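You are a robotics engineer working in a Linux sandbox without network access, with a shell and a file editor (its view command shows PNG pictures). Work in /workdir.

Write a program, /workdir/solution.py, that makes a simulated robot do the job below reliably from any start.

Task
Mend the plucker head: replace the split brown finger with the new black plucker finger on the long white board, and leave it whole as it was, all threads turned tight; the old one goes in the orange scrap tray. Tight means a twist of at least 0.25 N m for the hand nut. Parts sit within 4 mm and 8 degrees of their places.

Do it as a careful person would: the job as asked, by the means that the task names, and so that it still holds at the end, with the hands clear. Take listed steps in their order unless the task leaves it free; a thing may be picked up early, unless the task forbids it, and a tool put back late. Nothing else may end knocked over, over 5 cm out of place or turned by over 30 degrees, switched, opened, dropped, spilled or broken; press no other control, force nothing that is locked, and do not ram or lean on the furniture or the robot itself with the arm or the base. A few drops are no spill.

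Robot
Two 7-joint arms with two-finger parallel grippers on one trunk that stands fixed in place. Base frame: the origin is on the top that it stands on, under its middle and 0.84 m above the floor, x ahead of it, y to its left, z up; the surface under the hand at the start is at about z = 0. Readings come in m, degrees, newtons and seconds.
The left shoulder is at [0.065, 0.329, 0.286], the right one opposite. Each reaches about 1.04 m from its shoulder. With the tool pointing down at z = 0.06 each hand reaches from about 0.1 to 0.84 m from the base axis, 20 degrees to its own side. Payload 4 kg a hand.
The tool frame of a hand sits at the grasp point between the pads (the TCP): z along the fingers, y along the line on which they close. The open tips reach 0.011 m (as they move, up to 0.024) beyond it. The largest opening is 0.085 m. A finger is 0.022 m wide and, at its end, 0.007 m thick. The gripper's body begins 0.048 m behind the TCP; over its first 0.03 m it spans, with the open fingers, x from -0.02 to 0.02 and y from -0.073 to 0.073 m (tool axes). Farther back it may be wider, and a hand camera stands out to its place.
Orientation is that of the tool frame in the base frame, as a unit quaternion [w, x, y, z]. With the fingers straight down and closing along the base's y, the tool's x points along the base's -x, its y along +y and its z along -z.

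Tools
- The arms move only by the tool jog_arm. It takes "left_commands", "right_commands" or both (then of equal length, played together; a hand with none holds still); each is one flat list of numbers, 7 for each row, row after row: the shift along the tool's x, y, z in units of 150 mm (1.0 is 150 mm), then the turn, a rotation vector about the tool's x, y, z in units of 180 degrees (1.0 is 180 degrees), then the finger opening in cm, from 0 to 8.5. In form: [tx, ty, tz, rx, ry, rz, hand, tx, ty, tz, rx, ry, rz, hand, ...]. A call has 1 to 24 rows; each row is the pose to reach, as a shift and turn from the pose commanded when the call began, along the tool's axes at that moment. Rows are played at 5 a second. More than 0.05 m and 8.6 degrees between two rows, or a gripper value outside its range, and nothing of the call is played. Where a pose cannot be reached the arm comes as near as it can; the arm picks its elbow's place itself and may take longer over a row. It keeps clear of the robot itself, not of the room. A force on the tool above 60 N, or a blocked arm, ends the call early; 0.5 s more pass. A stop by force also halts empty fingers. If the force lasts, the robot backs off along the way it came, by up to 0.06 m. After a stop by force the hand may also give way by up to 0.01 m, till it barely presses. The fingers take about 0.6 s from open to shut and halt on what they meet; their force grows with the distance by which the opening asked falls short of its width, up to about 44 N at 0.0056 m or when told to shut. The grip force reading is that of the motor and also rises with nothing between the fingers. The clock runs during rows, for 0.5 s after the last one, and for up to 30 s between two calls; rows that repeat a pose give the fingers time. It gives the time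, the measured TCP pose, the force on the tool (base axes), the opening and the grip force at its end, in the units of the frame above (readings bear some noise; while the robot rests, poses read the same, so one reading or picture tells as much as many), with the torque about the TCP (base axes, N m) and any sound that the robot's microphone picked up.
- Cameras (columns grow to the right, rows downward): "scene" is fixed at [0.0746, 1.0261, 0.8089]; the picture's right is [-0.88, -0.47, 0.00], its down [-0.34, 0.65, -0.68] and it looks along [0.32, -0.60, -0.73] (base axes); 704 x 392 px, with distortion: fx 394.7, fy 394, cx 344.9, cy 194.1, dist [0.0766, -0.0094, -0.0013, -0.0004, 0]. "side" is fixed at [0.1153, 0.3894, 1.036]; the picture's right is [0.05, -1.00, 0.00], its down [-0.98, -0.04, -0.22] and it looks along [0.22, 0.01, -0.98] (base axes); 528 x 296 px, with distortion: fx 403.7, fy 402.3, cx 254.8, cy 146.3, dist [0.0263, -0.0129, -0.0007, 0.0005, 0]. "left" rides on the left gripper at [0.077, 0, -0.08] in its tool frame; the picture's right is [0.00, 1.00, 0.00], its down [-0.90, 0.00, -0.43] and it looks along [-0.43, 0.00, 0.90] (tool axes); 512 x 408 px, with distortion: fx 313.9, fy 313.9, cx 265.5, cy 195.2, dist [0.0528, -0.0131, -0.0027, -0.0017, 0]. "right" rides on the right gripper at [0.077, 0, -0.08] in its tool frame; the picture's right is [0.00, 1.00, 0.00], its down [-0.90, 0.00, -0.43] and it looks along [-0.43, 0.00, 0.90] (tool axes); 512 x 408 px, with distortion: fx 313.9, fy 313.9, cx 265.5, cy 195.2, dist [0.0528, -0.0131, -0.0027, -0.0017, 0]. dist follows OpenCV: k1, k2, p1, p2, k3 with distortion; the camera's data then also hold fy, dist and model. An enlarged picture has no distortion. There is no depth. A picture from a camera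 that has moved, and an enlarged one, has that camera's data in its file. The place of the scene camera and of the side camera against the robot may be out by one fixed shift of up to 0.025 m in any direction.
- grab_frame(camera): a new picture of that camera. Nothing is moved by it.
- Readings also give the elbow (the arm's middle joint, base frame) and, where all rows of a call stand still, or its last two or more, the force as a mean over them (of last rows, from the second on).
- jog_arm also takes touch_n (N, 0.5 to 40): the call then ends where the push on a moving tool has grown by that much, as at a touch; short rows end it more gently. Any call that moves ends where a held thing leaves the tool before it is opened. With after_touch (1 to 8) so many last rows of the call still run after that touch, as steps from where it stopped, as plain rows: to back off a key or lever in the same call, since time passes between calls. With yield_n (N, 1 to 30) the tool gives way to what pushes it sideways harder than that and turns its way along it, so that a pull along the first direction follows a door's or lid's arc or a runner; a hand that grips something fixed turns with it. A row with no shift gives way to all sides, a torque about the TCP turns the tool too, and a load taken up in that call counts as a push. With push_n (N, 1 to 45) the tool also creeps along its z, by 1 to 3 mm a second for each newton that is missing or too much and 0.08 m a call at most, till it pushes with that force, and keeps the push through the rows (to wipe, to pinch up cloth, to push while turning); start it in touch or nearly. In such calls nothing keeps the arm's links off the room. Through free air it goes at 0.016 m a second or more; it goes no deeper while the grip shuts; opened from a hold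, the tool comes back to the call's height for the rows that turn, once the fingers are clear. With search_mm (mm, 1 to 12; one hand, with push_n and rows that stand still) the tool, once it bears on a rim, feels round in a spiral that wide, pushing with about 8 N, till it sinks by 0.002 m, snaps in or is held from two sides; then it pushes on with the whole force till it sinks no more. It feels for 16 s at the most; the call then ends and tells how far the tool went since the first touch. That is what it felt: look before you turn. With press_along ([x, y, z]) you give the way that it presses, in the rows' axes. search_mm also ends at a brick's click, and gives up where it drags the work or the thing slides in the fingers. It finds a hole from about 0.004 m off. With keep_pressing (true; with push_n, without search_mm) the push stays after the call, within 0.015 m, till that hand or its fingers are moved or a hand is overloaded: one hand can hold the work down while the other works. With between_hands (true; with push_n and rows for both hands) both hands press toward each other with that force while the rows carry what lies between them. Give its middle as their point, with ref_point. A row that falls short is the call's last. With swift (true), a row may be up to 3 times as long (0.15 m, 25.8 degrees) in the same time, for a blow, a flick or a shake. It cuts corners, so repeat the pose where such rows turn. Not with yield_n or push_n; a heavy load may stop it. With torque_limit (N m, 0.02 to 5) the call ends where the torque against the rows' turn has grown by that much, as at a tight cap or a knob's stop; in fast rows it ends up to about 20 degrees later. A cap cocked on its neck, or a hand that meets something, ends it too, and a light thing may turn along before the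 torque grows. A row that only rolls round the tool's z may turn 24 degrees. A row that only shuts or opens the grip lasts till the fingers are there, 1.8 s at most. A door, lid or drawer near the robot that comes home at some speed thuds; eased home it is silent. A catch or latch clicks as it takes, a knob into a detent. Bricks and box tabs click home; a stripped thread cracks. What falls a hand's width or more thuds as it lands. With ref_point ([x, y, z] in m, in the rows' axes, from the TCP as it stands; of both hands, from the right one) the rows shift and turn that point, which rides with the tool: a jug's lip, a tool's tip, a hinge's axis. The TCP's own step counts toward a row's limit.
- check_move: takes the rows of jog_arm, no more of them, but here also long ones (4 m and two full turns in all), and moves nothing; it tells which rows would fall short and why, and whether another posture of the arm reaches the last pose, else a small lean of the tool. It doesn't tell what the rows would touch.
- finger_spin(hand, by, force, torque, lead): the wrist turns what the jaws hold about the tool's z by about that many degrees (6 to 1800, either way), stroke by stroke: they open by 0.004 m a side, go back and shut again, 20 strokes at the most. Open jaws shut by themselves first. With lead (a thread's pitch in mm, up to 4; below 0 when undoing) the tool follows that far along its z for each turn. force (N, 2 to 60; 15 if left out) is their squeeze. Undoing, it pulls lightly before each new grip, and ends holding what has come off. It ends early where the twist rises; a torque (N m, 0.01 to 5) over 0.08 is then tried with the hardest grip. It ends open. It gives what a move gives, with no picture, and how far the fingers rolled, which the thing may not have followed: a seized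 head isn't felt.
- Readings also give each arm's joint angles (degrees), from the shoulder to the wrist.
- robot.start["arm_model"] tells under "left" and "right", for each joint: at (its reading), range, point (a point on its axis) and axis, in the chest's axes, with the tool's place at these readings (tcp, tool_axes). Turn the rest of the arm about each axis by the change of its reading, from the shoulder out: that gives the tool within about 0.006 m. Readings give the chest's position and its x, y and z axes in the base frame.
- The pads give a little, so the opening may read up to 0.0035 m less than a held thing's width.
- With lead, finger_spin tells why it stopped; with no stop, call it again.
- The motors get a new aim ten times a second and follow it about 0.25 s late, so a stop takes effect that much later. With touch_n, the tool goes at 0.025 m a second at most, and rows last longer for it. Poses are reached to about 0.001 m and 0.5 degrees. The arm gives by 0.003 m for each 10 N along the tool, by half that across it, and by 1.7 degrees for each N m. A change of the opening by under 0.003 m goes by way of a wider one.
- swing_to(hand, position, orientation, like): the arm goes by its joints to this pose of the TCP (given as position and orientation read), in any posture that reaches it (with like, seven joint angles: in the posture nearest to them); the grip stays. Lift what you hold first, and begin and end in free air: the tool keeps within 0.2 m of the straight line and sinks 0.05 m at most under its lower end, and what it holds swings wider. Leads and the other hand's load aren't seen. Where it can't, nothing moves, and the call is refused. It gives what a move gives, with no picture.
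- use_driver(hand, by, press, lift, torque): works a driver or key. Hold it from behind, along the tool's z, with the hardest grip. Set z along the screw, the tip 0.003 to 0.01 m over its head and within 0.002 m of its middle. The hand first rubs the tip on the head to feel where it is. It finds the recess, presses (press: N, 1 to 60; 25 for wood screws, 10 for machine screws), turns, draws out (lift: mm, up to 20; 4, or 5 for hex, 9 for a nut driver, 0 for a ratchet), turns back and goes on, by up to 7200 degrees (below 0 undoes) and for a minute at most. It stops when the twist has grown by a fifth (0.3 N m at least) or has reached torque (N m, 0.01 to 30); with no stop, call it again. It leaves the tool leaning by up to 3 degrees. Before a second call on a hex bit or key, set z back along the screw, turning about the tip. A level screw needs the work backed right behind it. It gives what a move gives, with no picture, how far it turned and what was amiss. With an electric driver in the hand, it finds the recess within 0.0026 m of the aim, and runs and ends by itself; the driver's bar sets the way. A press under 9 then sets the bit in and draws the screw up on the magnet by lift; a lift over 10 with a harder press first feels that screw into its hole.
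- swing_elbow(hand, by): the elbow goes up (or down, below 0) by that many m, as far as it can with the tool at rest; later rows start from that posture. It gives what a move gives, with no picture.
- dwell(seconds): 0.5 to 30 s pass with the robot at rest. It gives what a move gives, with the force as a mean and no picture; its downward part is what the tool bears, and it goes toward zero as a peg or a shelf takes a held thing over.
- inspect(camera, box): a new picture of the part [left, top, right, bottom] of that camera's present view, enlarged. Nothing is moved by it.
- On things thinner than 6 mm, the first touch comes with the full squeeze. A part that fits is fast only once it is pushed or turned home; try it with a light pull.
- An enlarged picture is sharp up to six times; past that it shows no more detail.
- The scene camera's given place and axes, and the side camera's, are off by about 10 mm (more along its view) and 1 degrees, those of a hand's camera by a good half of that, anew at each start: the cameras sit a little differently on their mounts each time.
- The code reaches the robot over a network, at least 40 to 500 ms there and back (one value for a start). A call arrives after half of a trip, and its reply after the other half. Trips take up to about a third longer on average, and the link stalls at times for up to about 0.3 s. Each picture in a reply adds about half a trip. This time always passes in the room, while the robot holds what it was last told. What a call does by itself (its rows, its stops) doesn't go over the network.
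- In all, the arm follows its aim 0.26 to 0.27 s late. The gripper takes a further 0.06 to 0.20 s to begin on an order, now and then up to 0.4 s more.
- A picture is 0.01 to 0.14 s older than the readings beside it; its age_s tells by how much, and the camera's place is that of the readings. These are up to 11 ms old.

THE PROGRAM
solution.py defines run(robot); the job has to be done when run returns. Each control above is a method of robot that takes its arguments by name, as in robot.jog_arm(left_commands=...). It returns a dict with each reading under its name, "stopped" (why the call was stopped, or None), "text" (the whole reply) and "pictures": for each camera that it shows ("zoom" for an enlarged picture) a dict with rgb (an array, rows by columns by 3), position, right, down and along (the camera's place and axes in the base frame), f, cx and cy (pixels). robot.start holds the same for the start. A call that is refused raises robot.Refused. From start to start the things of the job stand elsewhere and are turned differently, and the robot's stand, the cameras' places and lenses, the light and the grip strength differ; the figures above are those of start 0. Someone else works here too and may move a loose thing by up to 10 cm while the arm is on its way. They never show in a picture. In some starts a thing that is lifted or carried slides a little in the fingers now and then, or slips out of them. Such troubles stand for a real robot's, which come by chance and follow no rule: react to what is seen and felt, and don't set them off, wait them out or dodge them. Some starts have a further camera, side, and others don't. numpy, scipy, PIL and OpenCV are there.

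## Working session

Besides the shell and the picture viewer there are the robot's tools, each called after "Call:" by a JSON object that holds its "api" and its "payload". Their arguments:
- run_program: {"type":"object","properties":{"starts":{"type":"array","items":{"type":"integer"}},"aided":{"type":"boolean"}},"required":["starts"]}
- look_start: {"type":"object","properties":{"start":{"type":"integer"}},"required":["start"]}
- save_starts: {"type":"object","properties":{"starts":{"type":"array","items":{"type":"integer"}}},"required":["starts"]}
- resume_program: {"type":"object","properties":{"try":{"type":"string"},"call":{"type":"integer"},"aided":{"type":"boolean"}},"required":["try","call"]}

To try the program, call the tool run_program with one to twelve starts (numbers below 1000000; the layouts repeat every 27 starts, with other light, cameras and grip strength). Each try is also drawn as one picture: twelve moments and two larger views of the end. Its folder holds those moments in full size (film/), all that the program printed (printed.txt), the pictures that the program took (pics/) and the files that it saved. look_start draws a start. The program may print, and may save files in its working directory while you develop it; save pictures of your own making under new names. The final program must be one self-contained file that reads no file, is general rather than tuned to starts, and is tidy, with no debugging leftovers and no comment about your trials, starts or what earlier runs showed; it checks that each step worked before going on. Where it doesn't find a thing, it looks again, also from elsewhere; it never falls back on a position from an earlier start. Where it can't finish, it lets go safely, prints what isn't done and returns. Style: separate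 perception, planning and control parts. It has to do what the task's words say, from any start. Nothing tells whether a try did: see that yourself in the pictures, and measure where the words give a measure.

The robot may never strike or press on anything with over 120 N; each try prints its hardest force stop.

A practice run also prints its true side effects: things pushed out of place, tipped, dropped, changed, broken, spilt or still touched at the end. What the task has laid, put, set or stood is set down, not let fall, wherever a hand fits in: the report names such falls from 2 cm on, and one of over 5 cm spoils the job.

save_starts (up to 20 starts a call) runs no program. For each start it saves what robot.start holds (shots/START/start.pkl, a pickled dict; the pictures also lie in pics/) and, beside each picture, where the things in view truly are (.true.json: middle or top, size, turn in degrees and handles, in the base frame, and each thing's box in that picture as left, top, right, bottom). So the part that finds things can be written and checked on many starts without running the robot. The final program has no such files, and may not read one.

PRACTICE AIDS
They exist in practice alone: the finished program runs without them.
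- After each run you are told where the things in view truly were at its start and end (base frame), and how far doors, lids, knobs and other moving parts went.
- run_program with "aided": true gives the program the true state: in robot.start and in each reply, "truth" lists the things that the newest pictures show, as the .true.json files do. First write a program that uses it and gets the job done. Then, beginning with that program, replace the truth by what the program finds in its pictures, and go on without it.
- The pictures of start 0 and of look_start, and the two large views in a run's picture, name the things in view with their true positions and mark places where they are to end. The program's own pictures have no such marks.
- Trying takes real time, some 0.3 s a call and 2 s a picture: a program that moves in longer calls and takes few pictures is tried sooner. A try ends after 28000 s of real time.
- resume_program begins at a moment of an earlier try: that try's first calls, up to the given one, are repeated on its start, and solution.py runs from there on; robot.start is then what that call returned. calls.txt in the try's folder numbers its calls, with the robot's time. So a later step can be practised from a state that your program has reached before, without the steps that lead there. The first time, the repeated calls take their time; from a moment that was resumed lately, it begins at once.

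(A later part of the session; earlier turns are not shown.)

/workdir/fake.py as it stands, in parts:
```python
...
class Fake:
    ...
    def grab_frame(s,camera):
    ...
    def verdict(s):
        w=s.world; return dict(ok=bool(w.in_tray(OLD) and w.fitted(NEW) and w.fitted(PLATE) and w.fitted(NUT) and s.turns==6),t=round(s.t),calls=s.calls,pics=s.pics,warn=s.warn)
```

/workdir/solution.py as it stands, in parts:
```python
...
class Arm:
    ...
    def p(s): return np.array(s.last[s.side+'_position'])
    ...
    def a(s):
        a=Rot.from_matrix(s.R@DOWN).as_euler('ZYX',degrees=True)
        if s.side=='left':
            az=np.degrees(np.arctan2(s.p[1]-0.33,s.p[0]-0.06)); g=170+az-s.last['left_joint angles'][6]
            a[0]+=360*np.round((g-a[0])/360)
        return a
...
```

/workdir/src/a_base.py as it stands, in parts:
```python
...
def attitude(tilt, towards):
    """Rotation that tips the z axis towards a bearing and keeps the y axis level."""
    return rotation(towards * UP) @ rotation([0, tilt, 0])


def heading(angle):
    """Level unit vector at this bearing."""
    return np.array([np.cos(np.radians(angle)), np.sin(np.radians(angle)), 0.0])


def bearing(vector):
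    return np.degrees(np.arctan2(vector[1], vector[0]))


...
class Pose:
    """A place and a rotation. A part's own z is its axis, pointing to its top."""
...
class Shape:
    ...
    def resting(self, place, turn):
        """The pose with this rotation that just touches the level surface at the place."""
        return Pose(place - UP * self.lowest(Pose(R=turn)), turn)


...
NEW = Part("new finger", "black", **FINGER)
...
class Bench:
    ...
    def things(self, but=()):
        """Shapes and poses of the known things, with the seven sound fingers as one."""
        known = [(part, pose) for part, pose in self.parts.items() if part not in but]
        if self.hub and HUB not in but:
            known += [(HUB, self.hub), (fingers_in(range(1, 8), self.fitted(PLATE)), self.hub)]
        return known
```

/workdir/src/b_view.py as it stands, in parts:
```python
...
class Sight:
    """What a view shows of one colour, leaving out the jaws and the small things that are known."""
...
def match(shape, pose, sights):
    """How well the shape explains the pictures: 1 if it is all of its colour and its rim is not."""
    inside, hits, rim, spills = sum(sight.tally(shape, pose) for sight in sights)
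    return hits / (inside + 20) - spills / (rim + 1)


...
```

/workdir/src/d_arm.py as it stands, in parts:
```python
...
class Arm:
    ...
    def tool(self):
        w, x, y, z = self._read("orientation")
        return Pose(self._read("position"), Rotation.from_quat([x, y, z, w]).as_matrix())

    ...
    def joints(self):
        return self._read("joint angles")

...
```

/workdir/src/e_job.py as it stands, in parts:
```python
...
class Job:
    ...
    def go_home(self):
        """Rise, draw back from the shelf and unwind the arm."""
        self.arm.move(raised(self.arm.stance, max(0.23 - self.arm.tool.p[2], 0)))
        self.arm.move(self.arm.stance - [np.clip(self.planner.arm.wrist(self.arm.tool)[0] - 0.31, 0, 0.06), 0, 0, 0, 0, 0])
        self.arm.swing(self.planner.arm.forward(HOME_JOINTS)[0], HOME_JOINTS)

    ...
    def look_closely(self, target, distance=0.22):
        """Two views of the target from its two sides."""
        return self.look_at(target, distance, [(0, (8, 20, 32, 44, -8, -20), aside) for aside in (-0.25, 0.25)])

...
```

```bash
cd /workdir; cat > suffix.py <<'E'


# ---------------------------------------------------------------- development only
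import pickle, time, traceback, functools
np.set_printoptions(suppress=True, precision=1, linewidth=250)
LOG = open('log.txt', 'w'); SHOTS = open('shots.pkl', 'wb'); DEV = dict(n=0, depth=0, truth=None, setbacks=0, calls=0)
NAMES = {'split brown finger': OLD, 'black plucker finger': NEW, 'hand nut': NUT, 'finger plate': PLATE, 'plucker hub': HUB}
def log(*a): print(' ' * DEV['depth'], *a, file=LOG); LOG.flush()
def fmt(x):
    if isinstance(x, Pose): return f'<{x.p*1000} t{x.tilt:.1f}>{bearing(x.axis):.0f} s{x.spin:.0f}>'
    if isinstance(x, Shape): return x.name
    if isinstance(x, np.ndarray): return str(np.r_[x[:3] * 1000, x[3:]])
    if isinstance(x, (list, tuple)): return '[' + ', '.join(fmt(i) for i in x[:3]) + (f' ..{len(x)}]' if len(x) > 3 else ']')
    if isinstance(x, View): return f'v{x.n}'
    if isinstance(x, float): return f'{x:.4f}'
    return str(x)[:40]
def true(part, near=None):
    c = [t for t in DEV['truth'] or [] if NAMES.get(t['name']) is part and 'centre' in t]
    if part is NEW:
        ring = [np.array([.37, .33]) + 0.068 * heading(22.5 + 45 * k)[:2] for k in range(8) if k != 3]
        c = [t for t in c if min(np.hypot(*(np.array(t['centre'][:2]) - r)) for r in ring) > 0.008 or t['centre'][2] > 0.07]
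    return [(t['centre'], t['tilt'], t['yaw']) for t in c]
_call0 = Arm._call
def _call(self, tool, **a):
    DEV['calls'] += 1
    try: return _call0(self, tool, **a)
    finally:
        r = self.reading; k = self.side
        rows = len(a.get(k + '_commands', [])) // 7
        log('#%d' % DEV['calls'], tool, rows or '', {x: y for x, y in a.items() if x in ('touch_n', 'push_n', 'search_mm', 'by', 'torque', 'torque_limit')} or '', 't', r['t'], fmt(self.stance), 'w', self.width, 'F', r[k + '_ft_force'], 'J', self.joints.round().astype(int), (r['stopped'] or '')[:90])
Arm._call = _call
def picture(self):
    DEV['calls'] += 1
    r = self.robot.grab_frame(camera=self.side); DEV['truth'] = r.get('truth'); DEV['pic'] = r['pictures'][self.side]
    return DEV['pic']['rgb']
Arm.picture = picture
_look0 = Job.look
def look(self):
    v = _look0(self); v.n = DEV['n']; DEV['n'] += 1; b = self.bench; pr = lambda p: p and (p.p, p.R)
    pickle.dump(dict(n=v.n, pic=DEV['pic'], p=v.tool.p, R=v.tool.R, w=self.arm.width, truth=DEV['truth'], mount=pr(self.camera.mount), hub=pr(b.hub), tray=pr(b.tray),
                     parts={k.name: pr(p) for k, p in b.parts.items()}, load=self.arm.load and self.arm.load.name, grip=pr(self.grip)), SHOTS); SHOTS.flush()
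    log('#%d' % DEV['calls'], 'LOOK', v.n); return v
Job.look = look
def traced(owner, name, after=None):
    f = getattr(owner, name) if owner else globals()[name]
    @functools.wraps(f)
    def g(*a, **k):
        args = [x for x in a if not isinstance(x, (Job, Arm, Planner, Bench, Camera))]
        if owner in (Job, Arm): log('>', name, *map(fmt, args))
        DEV['depth'] += 1; t = time.time()
        try: out = f(*a, **k)
        except Setback as e:
            log('SETBACK', e); raise
        finally: DEV['depth'] -= 1
        if owner not in (Job, Arm): log('=', name, *map(fmt, args), '->', fmt(out.stance if isinstance(out, Posture) else out), f'({time.time() - t:.1f}s)')
        if after: after(out, *a)
        return out
    setattr(owner, name, g) if owner else globals().__setitem__(name, g)
def fit_log(out, part, views, bench, *a):
    log('  TRUE', true(part), 'match', [round(match(part, p, [Sight(v, part.colour, bench.things(but=[part])) for v in views]), 2) for p in out])
def grip_log(out, part, grip, view, bench): log('  TRUE', true(part), 'was', fmt(view.tool @ grip), 'now', out and fmt(view.tool @ out))
for n in 'go_home survey find_head check_head locate grasp lift bring release set_down insert move_part recover take_stock'.split(): traced(Job, n)
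for n in 'unscrew start_thread tighten feel_for_hole'.split(): traced(Arm, n)
for n in 'find_whole_head calibrate find_tray nut_way_up read_sockets'.split(): traced(None, n)
traced(None, 'find_hub', lambda *a: log('  TRUE', true(HUB)))
traced(None, 'find_part', fit_log); traced(None, 'check_grip', grip_log)
traced(Planner, 'grasping')
_recover0 = Job.recover
class Enough(Exception): pass
def recover(self):
    DEV['setbacks'] += 1
    if DEV['setbacks'] > MOST_SETBACKS: raise Enough
    _recover0(self)
Job.recover = recover
MOST_SETBACKS = 3
_run0 = run
def run(robot):
    try: _run0(robot)
    except Enough: print('ENOUGH')
    except Exception:
        log(traceback.format_exc()); print(traceback.format_exc()[-500:])
E
cat > build.sh <<'E'
#!/bin/bash
cd /workdir; cat src/[a-e]_*.py "$@" > solution.py; python3 -m py_compile solution.py && wc -l solution.py
E
chmod +x build.sh; ./build.sh suffix.py
cat > tmp/f2.py <<'E'
exec(open('dev.py').read()); exec(open('fake.py').read())
import os; os.chdir('tmp'); exec(open('../suffix.py').read())
t=time.time(); r=Fake(0); run(r); print(r.verdict(),time.time()-t)
E
timeout 550 python3 tmp/f2.py; head -150 tmp/log.txt | cut -c1-200
```

```text
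1451 solution.py
Putting the hand nut aside.
Putting the finger plate aside.
Putting the split finger in its place.
   topples from 55
Putting the new finger in its place.
Putting the finger plate in its place.
Putting the hand nut in its place.
The plucker head is mended.
{'ok': True, 't': 620, 'calls': 154, 'pics': 57, 'warn': []} 20.961786031723022
 #1 jog_arm 9  t 0 [ 300.  -220.   342.6    0.    -0.  -180. ] w 0.0854 F [1.1, 0.9, 0.7] J [ 56  27   7  64  -3  89 130] 
 > take_stock None
  > find_head
   > go_home
    #2 jog_arm 1  t 0.8999999999999999 [ 373.6  395.3  370.1   -0.    -0.1 -180. ] w 0.085 F [0, 0, 0] J [ 98 -32  70  96  30  95 153] 
    #3 jog_arm 2  t 1.9999999999999998 [ 313.6  395.3  370.1   -0.    -0.1 -180. ] w 0.085 F [0, 0, 0] J [ 85 -34  56 103  27  97 150] 
    #4 swing_to   t 6.0 [365.9 328.7 262.6   0.  -22.   -0. ] w 0.085 F [0, 0, 0] J [  0 -12   0 130   0  40   0] 
   #5 jog_arm 6  t 7.900000000000001 [316.8 134.2 256.3  -5.6 -23.3 -13.5] w 0.085 F [0, 0, 0] J [  6  -9 -38 128  11  39 -39] 
   #6 LOOK 0
   #7 jog_arm 6  t 10.099999999999996 [315.1 329.1 256.3   0.  -24.    0. ] w 0.085 F [0, 0, 0] J [  4 -21   3 138   3  40  -3] 
   #8 LOOK 1
   #9 jog_arm 6  t 12.299999999999992 [317.2 523.9 256.3   5.6 -23.3  13.5] w 0.085 F [0, 0, 0] J [  6 -14  47 130  -2  38  29] 
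   #10 LOOK 2
   #11 jog_arm 6  t 14.499999999999988 [319.9 725.7 256.2   8.7 -22.4  21.3] w 0.085 F [0, 0, 0] J [-18  24  69 107 -51  62  86] 
   #12 LOOK 3
   = find_whole_head [v0, v1, v2 ..4] 0.0140 -> [370.5 329.3  14. ] (0.1s)
   #13 jog_arm 15  t 18.49999999999998 [361.9 289.4 220.3  11.8   2.1 -80. ] w 0.085 F [0, 0, 0] J [ 80  25  85 116 -15  63  91] 
   #14 LOOK 4
   #15 jog_arm 7  t 20.899999999999974 [344.7 349.6 222.1  -9.6 -11.5 -40. ] w 0.085 F [0, 0, 0] J [ 92  10 122 130 -29  54  88] 
   #16 LOOK 5
   #17 jog_arm 7  t 23.29999999999997 [373.  328.3 225.3   0.    0.   -0. ] w 0.085 F [0, 0, 0] J [ 68  26  94 118 -28  67  38] 
   #18 LOOK 6
   #19 jog_arm 7  t 25.699999999999964 [346.  307.4 222.1   9.6 -11.5  40. ] w 0.085 F [0, 0, 0] J [ 91  44 121 130 -40  64   8] 
   #20 LOOK 7
   #21 jog_arm 7  t 28.09999999999996 [344.7 368.7 220.3 -11.8   2.1  80. ] w 0.085 F [0, 0, 0] J [ 47  35  99 119 -39  83 -12] 
   #22 LOOK 8
   = calibrate [v0, v1, v2 ..9] [370.5 329.3  14. ] -> [370.  330.   14.2] (1.0s)
   = find_hub [v4, v5, v6 ..5] <[370.  330.   14.2] t0.0>0 s0> -> <[370. 330.  14.] t0.0>0 s22> (2.1s)
     TRUE []
   = read_sockets [v4, v5, v6 ..5] <[370. 330.  14.] t0.0>0 s22> -> [[917.5 905.6 878.    0.9   0.9   0.9   0.9   0.9], [0.  0.  0.  0.9 0.  0.  0.  0. ]] (0.1s)
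   = find_tray [v0, v1, v2 ..4] -> <[339.8 770.   14. ] t0.0>0 s90> (0.0s)
  > check_head
   #23 jog_arm 12  t 31.49999999999995 [356.3 265.8 221.8   0.   -8.    0.1] w 0.085 F [0, 0, 0] J [ 94  27 109 126 -32  59  30] 
   #24 LOOK 9
   #25 jog_arm 4  t 33.29999999999996 [356.1 390.9 221.9   0.   -8.    0.1] w 0.085 F [0, 0, 0] J [ 76  13 106 126 -21  52  41] 
   #26 LOOK 10
   = find_hub [v9, v10] <[370. 330.  14.] t0.0>0 s157> True -> <[370.  330.   13.7] t0.0>0 s158> (0.1s)
     TRUE []
   = find_part finger plate [v9, v10] <[370.  330.   68.7] t0.0>0 s158> -> [<[370.6 330.   69. ] t0.0>0 s158>] (0.2s)
     TRUE [] match [np.float64(0.99)]
   = find_part hand nut [v9, v10] <[370.  330.   99.7] t0.0>0 s158> -> [<[370.  330.   99.8] t0.0>0 s0>] (0.0s)
     TRUE [] match [np.float64(0.9)]
   = nut_way_up <[370.  330.   99.8] t0.0>0 s0> [v9, v10] <[370.  330.   99.7] t0.0>0 s158> -> <[370.  330.   99.8] t0.0>0 s0> (0.0s)
   = read_sockets [v9, v10] <[370.  330.   13.7] t0.0>0 s158> True -> [[920.9 905.5 903.4   0.9   0.9   0.9   0.9   0.9], [929.8   0.    0.    0.    0.    0.    0.    0. ]] (0.0s)
  > locate new finger [v0, v1, v2 ..4]
   = find_part new finger [v0, v1, v2 ..4] -> [<[299. 186.  49.] t0.0>0 s0>] (0.5s)
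     TRUE [] match [np.float64(0.86)]
   #27 jog_arm 8  t 35.899999999999984 [251.7 152.1 165.3  -4.2  -6.8 -31.5] w 0.085 F [0, 0, 0] J [121  33 109 139 -43  53  47] 
   #28 LOOK 11
   #29 jog_arm 3  t 37.49999999999999 [306.2 240.6 165.4  -4.2  -6.8 -31.5] w 0.085 F [0, 0, 0] J [ 99  20 103 138 -36  45  60] 
   #30 LOOK 12
   = find_part new finger [v11, v12] <[299. 186.  49.] t0.0>0 s0> -> [<[299.  186.   48.9] t0.0>0 s0>] (0.0s)
     TRUE [] match [np.float64(0.9)]
 > move_part hand nut aside
  = grasping Posture(stance=array([  0.3,   0.2,   0. hand nut [<[320.  100.   24.7] t0.0>0 s158>, <[260.  110.   24.7] t0.0>0 s158>, <[360.   90.   24.7] t0.0>0 s158> ..5] 0 -> [370.  330.  112.8   0
  > grasp hand nut [370.  330.  112.8   0.   -0.    0. ]
   #31 jog_arm 5  t 39.50000000000001 [370.  330.  165.4  -0.   -0.   -0. ] w 0.055 F [0, 0, 0] J [ 60  32  87 125 -38  60  47] 
   #32 jog_arm 2  t 40.600000000000016 [370.  330.  124.7  -0.    0.    0. ] w 0.055 F [0, 0, 0] J [ 54  36  79 128 -45  54  53] 
   #33 LOOK 13
   #34 jog_arm 3 {'touch_n': 3} t 42.200000000000024 [370.  330.  112.8   0.    0.    0. ] w 0.055 F [0, 0, 0] J [ 53  37  77 129 -48  52  55] 
   #35 jog_arm 1  t 43.10000000000003 [370.  330.  112.8   0.    0.    0. ] w 0.041 F [0, 0, 0] J [ 53  37  77 129 -48  52  55] 
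  > unscrew 0.1127
   #36 jog_arm 5 {'touch_n': 7} t 44.000000000000036 [370.  330.  113.2   0.    0.    0. ] w 0.041 F [0, 0, 0] J [ 53  37  77 129 -48  52  55] the force on the tool changed by as much as was asked
   #37 finger_spin  {'by': -1800} t 104.00000000000003 [370.  330.  116.4  -0.   -0.  156.3] w 0.062 F [0, 0, 0] J [ 54  66 106 129 -62  86 -79] 
   #38 jog_arm 1  t 104.90000000000003 [370.  330.  116.4  -0.   -0.  156.3] w 0.041 F [0, 0, 0] J [ 54  66 106 129 -62  86 -79] 
   #39 jog_arm 5 {'touch_n': 7} t 105.80000000000004 [370.  330.  116.8  -0.   -0.  156.3] w 0.041 F [0, 0, 0] J [ 54  66 106 129 -62  86 -79] the force on the tool changed by as much as was asked
   #40 finger_spin  {'by': -1800, 'torque': 0.3} t 165.80000000000004 [370.  330.  119.9  -0.   -0.  217.7] w 0.062 F [0, 0, 0] J [  51   75  114  129  -63   98 -135] 
   #41 jog_arm 1  t 166.70000000000002 [370.  330.  119.9  -0.   -0.  217.7] w 0.041 F [0, 0, 0] J [  51   75  114  129  -63   98 -135] 
   #42 jog_arm 5 {'touch_n': 7} t 167.6 [370.  330.  120.3  -0.   -0.  217.7] w 0.041 F [0, 0, 0] J [  51   75  114  129  -63   98 -135] the force on the tool changed by as much as was asked
   #43 finger_spin  {'by': -1800, 'torque': 0.3} t 227.6 [370.  330.  123.   -0.   -0.  241.1] w 0.041 F [0, 0, 0] J [  50   78  117  128  -63  103 -157] it has come off its thread and is still held
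   #44 jog_arm 1  t 228.49999999999997 [370.  330.  123.   -0.   -0.  241.1] w 0.041 F [0, 0, 0] J [  50   78  117  128  -63  103 -157] 
   #45 jog_arm 5 {'touch_n': 7} t 230.1999999999999 [370.  330.  129.    0.   -0.  241.1] w 0.041 F [0, 0, 0] J [  50   77  118  128  -62  103 -157] 
  > lift 0.0180
   #46 jog_arm 5 {'touch_n': 10} t 231.89999999999984 [370.  330.  147.    0.   -0.  241.1] w 0.041 F [0, 0, 0] J [  50   75  120  126  -60  104 -157] 
   #47 jog_arm 1  t 232.7999999999998 [370.  330.  147.    0.   -0.  241.1] w 0.041 F [0, 0, 0] J [  50   75  120  126  -60  104 -157] 
   #48 LOOK 14
   = check_grip hand nut <[ 0.  0. 13.] t180.0>-144 s0> v14 -> <[ 0.2  0.  14.2] t179.6>-2 s0> (0.0s)
     TRUE [] was <[370. 330. 134.] t0.0>-154 s-119> now <[369.9 329.9 132.8] t0.4>-117 s-119>
  > set_down [<[320.  100.   24.7] t0.0>0 s158>, <[260.  110.   24.7] t0.0>0 s158>, <[360.   90.   24.7] t0.0>0 s158> ..5]
   > bring [<[320.  100.   24.7] t0.0>0 s158>, <[260.  110.   24.7] t0.0>0 s158>, <[360.   90.   24.7] t0.0>0 s158> ..5]
    #49 jog_arm 24  t 238.59999999999954 [339.9 192.1 147.1  -0.1  -0.2  74. ] w 0.041 F [0, 0, 0] J [ 84  52 100 126 -53  75 -33] 
    #50 jog_arm 16  t 242.49999999999935 [319.8 100.2 147.   -0.2  -0.3 -37.5] w 0.041 F [0, 0, 0] J [ 93  35  76 121 -41  57  42] 
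    #51 jog_arm 3  t 243.7999999999993 [319.8 100.2  65.8  -0.2  -0.3 -37.5] w 0.041 F [0, 0, 0] J [ 84  42  63 126 -55  47  53] 
   #52 jog_arm 13 {'touch_n': 3} t 245.8999999999992 [319.8 100.2  39.   -0.2  -0.3 -37.5] w 0.041 F [0, 0, 0] J [ 81  45  59 127 -61  44  58] the force on the tool changed by as much as was asked
   > release
    #53 jog_arm 1  t 246.7999999999992 [319.8 100.2  39.   -0.2  -0.3 -37.5] w 0.055 F [0, 0, 0] J [ 81  45  59 127 -61  44  58] 
    #54 jog_arm 1  t 247.69999999999916 [319.8 100.2  70.5  -0.2  -0.3 -37.5] w 0.055 F [0, 0, 0] J [ 85  42  64 126 -54  48  53] 
    #55 jog_arm 1  t 248.59999999999914 [319.8 100.2  70.6  -0.2  -0.3 -37.5] w 0.055 F [0, 0, 0] J [ 85  42  64 126 -54  48  52] 
 > take_stock hand nut
  > survey
   > go_home
    #56 jog_arm 5  t 250.29999999999907 [319.8 100.2 230.   -0.2  -0.3 -37.5] w 0.055 F [0, 0, 0] J [103  28  87 112 -30  69  33] 
    #57 jog_arm 1  t 251.19999999999905 [311.7 100.2 230.   -0.2  -0.3 -37.5] w 0.055 F [0, 0, 0] J [105  27  88 113 -30  68  32] 
    #58 swing_to   t 255.19999999999905 [365.9 328.7 262.6   0.  -22.   -0. ] w 0.055 F [0, 0, 0] J [  0 -12   0 130   0  40   0] 
   #59 jog_arm 6  t 257.099999999999 [316.6 133.4 258.3  -5.6 -23.3 -13.5] w 0.085 F [0, 0, 0] J [  6  -9 -38 127  11  39 -38] 
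   #60 LOOK 15
   #61 jog_arm 6  t 259.29999999999893 [315.2 328.2 258.2   0.  -24.    0. ] w 0.085 F [0, 0, 0] J [  4 -22   3 137   3  40  -4] 
   #62 LOOK 16
   #63 jog_arm 6  t 261.49999999999886 [317.4 523.2 258.2   5.6 -23.3  13.5] w 0.085 F [0, 0, 0] J [  6 -14  46 130  -1  38  29] 
   #64 LOOK 17
   #65 jog_arm 6  t 263.6999999999988 [320.3 724.9 258.2   8.7 -22.4  21.3] w 0.085 F [0, 0, 0] J [-18  24  69 107 -51  62  86] 
   #66 LOOK 18
   = find_tray [v15, v16, v17 ..4] -> <[340.  770.   13.7] t0.0>0 s90> (0.0s)
  > locate hand nut
   #67 jog_arm 19  t 268.4999999999986 [267.3  73.8 145.5  -5.4  -5.9 -42. ] w 0.085 F [0, 0, 0] J [ 46  13  -7 129   6  31 -16] 
   #68 LOOK 19
   #69 jog_arm 4  t 270.29999999999853 [338.4 152.6 145.5  -5.4  -5.9 -42. ] w 0.085 F [0, 0, 0] J [ 26  13  -6 129   0  31  11] 
   #70 LOOK 20
   = find_part hand nut [v19, v20] <[320.  100.   24.8] t0.0>-73 s-37> -> [<[319.8 100.1  25. ] t0.0>0 s0>] (0.0s)
     TRUE [] match [np.float64(0.93)]
   = nut_way_up <[319.8 100.1  25. ] t0.0>0 s0> [v19, v20] <[320.  100.   24.8] t0.0>-73 s-37> -> <[319.8 100.1  25. ] t0.0>0 s0> (0.0s)
  > check_head
   #71 jog_arm 7  t 272.69999999999845 [356.3 265.8 221.5   0.   -8.    0.1] w 0.085 F [0, 0, 0] J [ 20   0   6 124   3  48 -16] 
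   #72 LOOK 21
   #73 jog_arm 4  t 274.4999999999984 [356.1 390.8 221.7   0.   -8.    0.1] w 0.085 F [0, 0, 0] J [  7   0  20 125  -2  48  15] 
   #74 LOOK 22
   = find_hub [v21, v22] <[370.  330.   13.7] t0.0>0 s158> True -> <[370.  330.   13.7] t0.0>0 s157> (0.1s)
     TRUE []
   = find_part finger plate [v21, v22] <[370.5 330.1  69. ] t0.0>0 s158> -> [<[370.7 330.1  69. ] t0.0>0 s159>] (0.2s)
     TRUE [] match [np.float64(0.97)]
   = read_sockets [v21, v22] <[370.  330.   13.7] t0.0>0 s157> True -> [[920.7 895.9 900.7   0.9   0.9   0.9   0.9   0.9], [934.1   0.    0.    0.    0.    0.    0.    0. ]] (0.0s)
 > move_part finger plate aside
  = grasping Posture(stance=array([ 0.4,  0.4,  0.2,  finger plate [<[320.  550.   33.7] t0.0>0 s157>, <[ 360.  -100.    33.7] t0.0>0 s157>, <[290.  520.   33.7] t0.0>0 s157> ..5] 60 -> [370.7 330.1  
  > grasp finger plate [370.7 330.1  86.    0.   -0.   -6.5]
   #75 jog_arm 4  t 276.29999999999836 [370.7 330.1 124.7   0.   -0.   -6.5] w 0.048 F [0, 0, 0] J [ 12  17  15 127  -7  37  15] 
   #76 LOOK 23
   #77 jog_arm 10 {'touch_n': 3} t 279.29999999999825 [370.7 330.1  86.    0.    0.   -6.5] w 0.048 F [0, 0, 0] J [ 10  23  13 130 -10  28  18] 
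   #78 jog_arm 1  t 280.1999999999982 [370.7 330.1  86.    0.    0.   -6.5] w 0.034 F [0, 0, 0] J [ 10  23  13 130 -10  28  18] 
  > lift 0.0580
   #79 jog_arm 15 {'touch_n': 10} t 283.89999999999804 [370.7 330.1 144.    0.    0.   -6.5] w 0.034 F [0, 0, 0] J [ 12  15  15 125  -6  41  13] 
   #80 jog_arm 1  t 284.799999999998 [370.7 330.1 154.6   0.    0.   -6.5] w 0.034 F [0, 0, 0] J [ 13  13  16 124  -5  43  13] 
   #81 jog_arm 1  t 285.699999999998 [370.7 330.1 154.7   0.    0.   -6.5] w 0.034 F [0, 0, 0] J [ 13  13  16 124  -5  43  13] 
   #82 LOOK 24
   = check_grip finger plate <[-0.  0. 17.] t180.0>-126 s-165> v24 -> <[-0.6 -0.  17.1] t179.9>-3 s-164> (0.1s)
     TRUE [] was <[370.7 330.1 137.7] t0.0>-121 s159> now <[370.1 330.2 137.6] t0.1>-3 s158>
  > set_down [<[320.  550.   33.7] t0.0>0 s157>, <[ 360.  -100.    33.7] t0.0>0 s157>, <[290.  520.   33.7] t0.0>0 s157> ..5]
   > bring [<[320.  550.   33.7] t0.0>0 s157>, <[ 360.  -100.    33.7] t0.0>0 s157>, <[290.  520.   33.7] t0.0>0 s157> ..5]
    #83 jog_arm 1  t 286.899999999998 [370.7 330.1 158.9   0.    0.   -6.5] w 0.034 F [0, 0, 0] J [ 13  13  16 124  -5  44  12] 
    #84 jog_arm 7  t 288.9999999999979 [320.5 549.9 158.8  -0.   -0.1  -6.5] w 0.034 F [0, 0, 0] J [-21  17  25 119 -10  46  58] 
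    #85 jog_arm 3  t 290.29999999999785 [320.5 549.9  77.9  -0.   -0.1  -6.5] w 0.034 F [0, 0, 0] J [-26  27  20 125 -18  30  65] 
   #86 jog_arm 14 {'touch_n': 3} t 292.59999999999775 [320.5 549.9  51.3  -0.   -0.1  -6.5] w 0.034 F [0, 0, 0] J [-28  31  17 126 -20  25  67] the force on the tool changed by as much as was asked
   > release
    #87 jog_arm 1  t 293.4999999999977 [320.5 549.9  51.3  -0.   -0.1  -6.5] w 0.048 F [0, 0, 0] J [-28  31  17 126 -20  25  67] 
    #88 jog_arm 2  t 294.5999999999977 [320.5 549.9  90.   -0.   -0.1  -6.5] w 0.048 F [0, 0, 0] J [-25  25  21 124 -16  33  64] 
    #89 jog_arm 1  t 295.49999999999767 [320.5 549.9  90.1  -0.   -0.1  -6.5] w 0.048 F [0, 0, 0] J [-25  25  21 124 -16  33  64] 
 > take_stock finger plate
  > locate finger plate
   #90 jog_arm 7  t 297.5999999999976 [353.2 492.1 197.1   5.2  -6.   40.9] w 0.085 F [0, 0, 0] J [  7   7  39 124  -5  43  -7] 
   #91 LOOK 25
   #92 jog_arm 4  t 299.39999999999753 [269.7 588.7 197.2   5.2  -6.   40.9] w 0.085 F [0, 0, 0] J [-11   7  46 124 -11  44  24] 
```

```bash
cd /workdir; grep -o "^[a-z_]* .*" runs/012_start15/log.txt | sed -E 's/ e \[[^]]*\]//; s/ ea \[[^]]*\]//; s/ M \[[^]]*\]//; s/ gf [0-9.]*//; s/ F \[[^]]*\]//' | grep "J \[" | cut -c1-170 | head -120
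```

```text
go [ 0.3  -0.2   0.34] [0. 0.]  | t 1.8 p [0.2997, -0.1993, 0.3387] w 0.0851 J [33, -5, 4, 105, 0, 79, 151]  
swing_to  | t 14.9 p [0.3201, 0.4003, 0.2402] w 0.0852 J [-15, 0, 0, 120, 0, 60, 105]  
go [0.3  0.33 0.28] [180.   0.]  | t 18.0 p [0.3005, 0.3314, 0.2794] w 0.0852 J [-14, -7, -11, 118, -1, 68, 2]  
go [0.37 0.33 0.15] [180.   0.]  | t 19.5 p [0.3693, 0.3295, 0.1472] w 0.0552 J [-10, 14, -12, 124, 4, 41, -5]  
go [0.37  0.33  0.113] [180.   0.]  | t 20.6 p [0.3691, 0.3303, 0.1109] w 0.0552 J [-9, 19, -11, 127, 6, 33, -7]  
finger_spin {'by': -1800, 'lead': -1.5, 'force': 25} | t 84.0 p [0.3697, 0.3297, 0.115] w 0.0611 J [55, 46, 88, 129, -54, 62, -175]  fingers rolled: -780.0 / strokes: 5
finger_spin {'by': -1800, 'lead': -1.5, 'force': 25} | t 155.0 p [0.3697, 0.3293, 0.1186] w 0.0615 J [56, 47, 90, 128, -53, 65, -175]  fingers rolled: -720.0 / strokes: 5
finger_spin {'by': -1800, 'lead': -1.5, 'force': 25} | t 224.9 p [0.3696, 0.3296, 0.1269] w 0.042 J [57, 53, 97, 127, -55, 72, -172] it has come off its thread and is sti
go [0.37 0.33 0.15] [419.7   0. ]  | t 225.7 p [0.3698, 0.3298, 0.1498] w 0.042 J [58, 53, 102, 126, -53, 77, -171]  
go [0.33 0.4  0.16] [200.   0.]  | t 233.0 p [0.3302, 0.3999, 0.1602] w 0.042 J [28, 11, 50, 129, -12, 43, 10]  
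swing_elbow {'by': 0.3} | t 233.9 p [0.3302, 0.3999, 0.1601] w 0.042 J [28, 11, 50, 129, -12, 43, 10]  
elbow | t 233.9 p [0.3302, 0.3999, 0.1601] w 0.042 J [28, 11, 50, 129, -12, 43, 10]  
go [0.3  0.17 0.15] [146.3   0. ]  | t 237.1 p [0.3003, 0.1695, 0.1474] w 0.042 J [57, 12, 28, 128, -8, 40, 10]  
go [0.3  0.17 0.05] [146.3   0. ]  | t 239.1 p [0.2986, 0.1678, 0.0504] w 0.042 J [46, 27, 16, 135, -23, 19, 23]  
go [0.3  0.17 0.03] [146.3   0. ] {'touch_n': 3} | t 240.9 p [0.3007, 0.169, 0.0374] w 0.042 J [44, 30, 14, 135, -24, 16, 25] stopped in row 6 (left hand): the force on t
hand 5.5  | t 241.9 p [0.3008, 0.169, 0.0373] w 0.055 J [44, 30, 14, 135, -24, 16, 25]  
go [0.3  0.17 0.15] [146.3   0. ]  | t 243.1 p [0.3005, 0.1719, 0.1512] w 0.055 J [57, 11, 28, 128, -8, 41, 10]  
go [0.37 0.33 0.15] [180.   0.]  | t 244.8 p [0.3695, 0.3302, 0.1513] w 0.0454 J [33, 15, 41, 125, -15, 43, 17]  
swing_elbow {'by': 0.3} | t 246.7 p [0.3699, 0.3298, 0.1515] w 0.0454 J [7, 13, 9, 124, -3, 41, 3]  
elbow | t 246.7 p [0.3699, 0.3298, 0.1515] w 0.0454 J [7, 13, 9, 124, -3, 41, 3]  
go [0.37  0.33  0.086] [180.   0.]  | t 248.4 p [0.3699, 0.3315, 0.0864] w 0.0454 J [5, 22, 7, 129, -6, 27, 6]  
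hand 0  | t 249.9 p [0.3702, 0.3308, 0.0869] w 0.0342 J [5, 22, 7, 129, -6, 28, 6]  
go [0.37  0.33  0.155] [180.   0.]  | t 251.3 p [0.3696, 0.3315, 0.1553] w 0.0342 J [7, 13, 9, 124, -2, 42, 3]  
go [0.335 0.575 0.155] [225.   0.]  | t 253.6 p [0.3325, 0.5764, 0.1546] w 0.0342 J [-22, 20, 25, 115, -11, 47, 9]  
go [0.335 0.575 0.06 ] [225.   0.]  | t 254.7 p [0.3331, 0.5762, 0.0609] w 0.0342 J [-27, 31, 19, 120, -19, 30, 16]  
go [0.335 0.575 0.04 ] [225.   0.] {'touch_n': 4} | t 256.2 p [0.3342, 0.5754, 0.0519] w 0.0342 J [-28, 33, 18, 121, -20, 28, 17] stopped in row 4 (left hand): the force 
hand 4.5  | t 257.4 p [0.3342, 0.5756, 0.0518] w 0.0453 J [-28, 33, 18, 121, -20, 28, 17]  
go [0.335 0.575 0.15 ] [225.   0.]  | t 258.6 p [0.3353, 0.5748, 0.1499] w 0.0453 J [-22, 20, 25, 115, -12, 46, 9]  
go [0.33 0.33 0.2 ] [180.   0.]  | t 261.5 p [0.3311, 0.3306, 0.1985] w 0.0453 J [5, 3, 6, 125, 0, 51, 0]  
go [0.307 0.356 0.14 ] [157.5   0. ]  | t 262.8 p [0.309, 0.3558, 0.1391] w 0.0354 J [0, 8, 6, 135, -1, 36, 30]  
go [0.307 0.356 0.088] [157.5   0. ]  | t 264.4 p [0.307, 0.3571, 0.0869] w 0.0354 J [-2, 17, 5, 139, -4, 22, 33]  
hand 0  | t 265.4 p [0.3071, 0.3571, 0.087] w 0.0169 J [-2, 17, 5, 139, -4, 22, 33]  
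go [0.307 0.356 0.175] [157.5   0. ]  | t 267.0 p [0.3066, 0.357, 0.1741] w 0.0169 J [0, 3, 6, 131, 0, 44, 29]  
go [0.34  0.77  0.175] [225.   0.]  | t 270.8 p [0.3374, 0.7679, 0.175] w 0.0169 J [-39, 36, 31, 84, -19, 64, 28]  
go [0.34  0.77  0.088] [225.   0.]  | t 272.1 p [0.3377, 0.77, 0.0886] w 0.0169 J [-41, 43, 27, 89, -23, 52, 31]  
go [0.34 0.77 0.06] [225.   0.] {'touch_n': 3} | t 273.8 p [0.3391, 0.7695, 0.0763] w 0.0169 J [-40, 44, 28, 89, -25, 51, 32] stopped in row 5 (left hand): the force on t
hand 3  | t 274.8 p [0.3398, 0.7704, 0.0761] w 0.0299 J [-40, 44, 28, 89, -24, 51, 32]  
go [0.34 0.77 0.16] [225.   0.]  | t 276.5 p [0.341, 0.77, 0.1587] w 0.0299 J [-39, 38, 30, 84, -20, 62, 29]  
go [0.3  0.33 0.24] [180.   0.]  | t 280.4 p [0.302, 0.3314, 0.2394] w 0.0299 J [5, -4, 5, 124, 0, 60, 0]  
go [0.233  0.3434 0.1563] [184.4 -16.2]  | t 281.9 p [0.2338, 0.3437, 0.1557] w 0.035 J [2, 9, 7, 132, 0, 54, 1]  
go [0.233  0.3434 0.0663] [184.4 -16.2]  | t 283.8 p [0.2351, 0.3463, 0.0648] w 0.035 J [0, 25, 6, 139, -4, 31, 5]  
hand 0  | t 285.0 p [0.235, 0.3462, 0.0651] w 0.0171 J [0, 25, 6, 139, -4, 31, 5]  
go [0.233  0.3434 0.1763] [184.4 -16.2]  | t 286.8 p [0.2343, 0.3444, 0.1754] w 0.0171 J [2, 6, 7, 131, 0, 58, 1]  
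go [0.3128 0.3536 0.1794] [157.5 -16.2]  | t 289.3 p [0.3143, 0.3545, 0.1769] w 0.0171 J [4, 14, 3, 119, 5, 61, 17]  
go [0.3128 0.3536 0.1044] [157.5 -16.2]  | t 290.3 p [0.3156, 0.3536, 0.1029] w 0.0171 J [4, 24, 3, 124, 6, 46, 16]  
go [0.3128 0.3536 0.0744] [157.5 -16.2] {'touch_n': 4} | t 292.8 p [0.3142, 0.3548, 0.0801] w 0.0171 J [3, 27, 3, 126, 6, 41, 15] stopped in row 8 (left hand): the force 
hand 3  | t 293.9 p [0.3136, 0.3556, 0.0802] w 0.0298 J [3, 27, 3, 126, 6, 41, 15]  
go [0.3128 0.3536 0.1694] [157.5 -16.2]  | t 295.5 p [0.3128, 0.3534, 0.1687] w 0.0298 J [3, 15, 2, 120, 6, 59, 17]  
go [0.335 0.575 0.17 ] [225.   0.]  | t 299.0 p [0.3338, 0.5735, 0.1694] w 0.045 J [-23, 18, 23, 113, -9, 49, 7]  
go [0.334 0.576 0.12 ] [225.   0.]  | t 300.1 p [0.332, 0.5732, 0.1193] w 0.045 J [-25, 23, 21, 118, -13, 40, 10]  
go [0.334 0.576 0.051] [225.   0.]  | t 301.7 p [0.3344, 0.5743, 0.0499] w 0.045 J [-30, 33, 16, 121, -19, 28, 15]  
hand 0  | t 302.9 p [0.3343, 0.5744, 0.05] w 0.0341 J [-30, 33, 16, 121, -19, 28, 15]  
go [0.334 0.576 0.16 ] [225.   0.]  | t 304.8 p [0.333, 0.5759, 0.1594] w 0.0341 J [-24, 19, 23, 114, -10, 47, 8]  
go [0.37 0.33 0.16] [180.   0.]  | t 307.7 p [0.3699, 0.3287, 0.1582] w 0.0341 J [4, 12, 4, 124, -1, 43, 1]  
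go [0.369 0.331 0.15 ] [180.   0.]  | t 309.4 p [0.3691, 0.3296, 0.1476] w 0.0341 J [3, 13, 4, 125, -1, 40, 2]  
go [0.369 0.331 0.08 ] [180.   0.] {'touch_n': 5} | t 313.8 p [0.3698, 0.3302, 0.085] w 0.0341 J [2, 22, 3, 129, -3, 27, 3] stopped in row 18 (left hand): the force on th
hand 4.5  | t 314.9 p [0.3698, 0.3302, 0.085] w 0.0452 J [2, 22, 3, 129, -3, 27, 3]  
go [0.369 0.331 0.17 ] [180.   0.]  | t 316.5 p [0.368, 0.3315, 0.1704] w 0.0452 J [3, 10, 4, 123, -1, 45, 2]  
go [0.3  0.17 0.15] [146.3   0. ]  | t 318.2 p [0.2981, 0.1698, 0.1487] w 0.0553 J [25, 12, -10, 127, 4, 40, -4]  
go [0.3   0.169 0.06 ] [146.3   0. ]  | t 319.6 p [0.2993, 0.1681, 0.061] w 0.0553 J [28, 25, -7, 134, 9, 20, -9]  
go [0.3   0.169 0.04 ] [146.3   0. ]  | t 320.4 p [0.2992, 0.1687, 0.0401] w 0.0553 J [29, 29, -5, 135, 10, 15, -10]  
hand 0  | t 322.1 p [0.2994, 0.1689, 0.0398] w 0.042 J [30, 29, -5, 135, 10, 15, -10]  
go [0.3   0.169 0.15 ] [146.3   0. ]  | t 323.9 p [0.2992, 0.1689, 0.1506] w 0.042 J [24, 12, -11, 127, 3, 41, -4]  
go [0.37 0.33 0.14] [180.   0.]  | t 325.6 p [0.3686, 0.3326, 0.1402] w 0.042 J [1, 14, 3, 125, -1, 39, 1]  
go [0.371 0.327 0.135] [180.   0.]  | t 326.6 p [0.3699, 0.3283, 0.136] w 0.042 J [2, 15, 3, 126, -1, 38, 0]  
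go [0.371 0.327 0.115] [180.   0.] {'touch_n': 4} | t 328.1 p [0.3697, 0.3295, 0.1312] w 0.042 J [2, 16, 3, 126, -1, 37, 1] stopped in row 4 (left hand): the force on the
finger_spin {'by': 1800, 'lead': 1.5, 'force': 20, 'torque': 0.4} | t 353.4 p [0.366, 0.3273, 0.1309] w 0.0 J [-30, 20, -39, 125, 20, 40, 37] the grip shut on nothing fin
go [0.366  0.3273 0.15  ] [120.2   0. ]  | t 354.7 p [0.3654, 0.3262, 0.1505] w 0.0552 J [-32, 18, -41, 124, 17, 43, 40]  
go [0.32 0.33 0.25] [180.   0.]  | t 357.0 p [0.3204, 0.3298, 0.2498] w 0.0548 J [-35, -1, -33, 119, -1, 62, 1]  
```

```bash
cd /workdir; cat > sub.py <<'E'
def sub(f,a,b,n=1):
    f={'A':'src/a_base.py','B':'src/b_view.py','P':'src/c_plan.py','D':'src/d_arm.py','J':'src/e_job.py'}.get(f,f)
    s=open(f).read(); assert s.count(a)>=1,(f,a); assert n==0 or s.count(a)==1,('many',f,a); open(f,'w').write(s.replace(a,b))
E
python3 - <<'E'
from sub import sub
sub('J','''        bench = self.bench
        views = self.look_closely(bench.hub.p''','''        bench = self.bench
        self.go_home()
        views = self.look_closely(bench.hub.p''')
sub('P','''            merit = room
''','''            merit = room.clip(0, 0.12) - 0.1 * np.linalg.norm(places - self.bench.hub.p, axis=1)
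''')
E
cat > tmp/f3.py <<'E'
exec(open('dev.py').read()); exec(open('fake.py').read())
MOST_STEPS=12
L={0:(.299,.186),1:(.477,.182),3:(.414,.153),5:(.429,.091),7:(.229,.341),9:(.286,.132),14:(.451,.205),17:(.455,.112),19:(.417,.468),20:(.247,.202),22:(.218,.397),25:(.219,.318),26:(.273,.454),11:(.537,.167),18:(.538,.183)}
for k in map(int,sys.argv[1:]):
    sp=NEW.resting(np.r_[L[k],0],attitude(98,0)) if k in (11,18) else Pose(np.r_[L[k],.049])
    print('-----',k); t=time.time(); r=Fake(k,sp); run(r); print(r.verdict(),round(time.time()-t))
E
(timeout 570 python3 tmp/f3.py 1 7 11 19 25 14 > tmp/o1.txt 2>&1 &  timeout 570 python3 tmp/f3.py 18 22 26 20 17 9 > tmp/o2.txt 2>&1; wait); cat tmp/o1.txt tmp/o2.txt | grep -v "topples from 55"
```

```text
----- 1
Putting the hand nut aside.
Putting the finger plate aside.
Putting the split finger in its place.
Putting the new finger in its place.
Putting the finger plate in its place.
Putting the hand nut in its place.
The plucker head is mended.
{'ok': True, 't': 658, 'calls': 177, 'pics': 57, 'warn': []} 26
----- 7
Setback: the new finger is not to be found.
Putting the hand nut aside.
Putting the finger plate aside.
Putting the split finger in its place.
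Putting the new finger in its place.
Putting the finger plate in its place.
Putting the hand nut in its place.
The plucker head is mended.
{'ok': True, 't': 713, 'calls': 205, 'pics': 71, 'warn': []} 35
----- 11
   !! 1 shelf [0.36 0.51 0.34]
Putting the hand nut aside.
Putting the finger plate aside.
Putting the split finger in its place.
Putting the new finger in its place.
Putting the new finger in its place.
Putting the new finger in its place.
Putting the finger plate in its place.
Putting the hand nut in its place.
The plucker head is mended.
{'ok': True, 't': 729, 'calls': 220, 'pics': 73, 'warn': ['shelf']} 32
----- 19
Putting the hand nut aside.
Putting the finger plate aside.
Putting the split finger in its place.
Putting the new finger in its place.
Putting the finger plate in its place.
Putting the hand nut in its place.
The plucker head is mended.
{'ok': True, 't': 658, 'calls': 172, 'pics': 57, 'warn': []} 26
----- 25
Putting the hand nut aside.
Putting the finger plate aside.
Putting the split finger in its place.
Putting the new finger in its place.
Putting the finger plate in its place.
Putting the hand nut in its place.
The plucker head is mended.
{'ok': True, 't': 648, 'calls': 176, 'pics': 57, 'warn': []} 19
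----- 14
Putting the hand nut aside.
Putting the finger plate aside.
Putting the split finger in its place.
Putting the new finger in its place.
Putting the finger plate in its place.
Putting the hand nut in its place.
The plucker head is mended.
{'ok': True, 't': 660, 'calls': 178, 'pics': 57, 'warn': []} 19
----- 18
Putting the hand nut aside.
Putting the finger plate aside.
Putting the split finger in its place.
Putting the new finger in its place.
Putting the new finger in its place.
Putting the new finger in its place.
Putting the finger plate in its place.
Putting the hand nut in its place.
The plucker head is mended.
{'ok': True, 't': 727, 'calls': 219, 'pics': 73, 'warn': []} 31
----- 22
Putting the hand nut aside.
Putting the finger plate aside.
Putting the split finger in its place.
Putting the new finger in its place.
Putting the finger plate in its place.
Putting the hand nut in its place.
The plucker head is mended.
{'ok': True, 't': 652, 'calls': 178, 'pics': 59, 'warn': []} 26
----- 26
   !! 1 shelf [0.36 0.51 0.3 ]
Putting the hand nut aside.
Putting the finger plate aside.
Putting the split finger in its place.
Putting the new finger in its place.
Putting the finger plate in its place.
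Putting the hand nut in its place.
The plucker head is mended.
{'ok': True, 't': 647, 'calls': 175, 'pics': 57, 'warn': ['shelf']} 26
----- 20
Putting the hand nut aside.
Putting the finger plate aside.
Putting the split finger in its place.
Putting the new finger in its place.
Putting the finger plate in its place.
Putting the hand nut in its place.
The plucker head is mended.
{'ok': True, 't': 647, 'calls': 174, 'pics': 57, 'warn': []} 23
----- 17
Putting the hand nut aside.
Putting the finger plate aside.
Putting the split finger in its place.
Putting the new finger in its place.
Putting the finger plate in its place.
Putting the hand nut in its place.
The plucker head is mended.
{'ok': True, 't': 657, 'calls': 176, 'pics': 57, 'warn': []} 24
----- 9
Putting the hand nut aside.
Putting the finger plate aside.
Putting the split finger in its place.
Putting the new finger in its place.
Putting the finger plate in its place.
Putting the hand nut in its place.
The plucker head is mended.
{'ok': True, 't': 649, 'calls': 175, 'pics': 57, 'warn': []} 21
```

```bash
cd /workdir; ./build.sh suffix.py
```

```text
1452 solution.py
```

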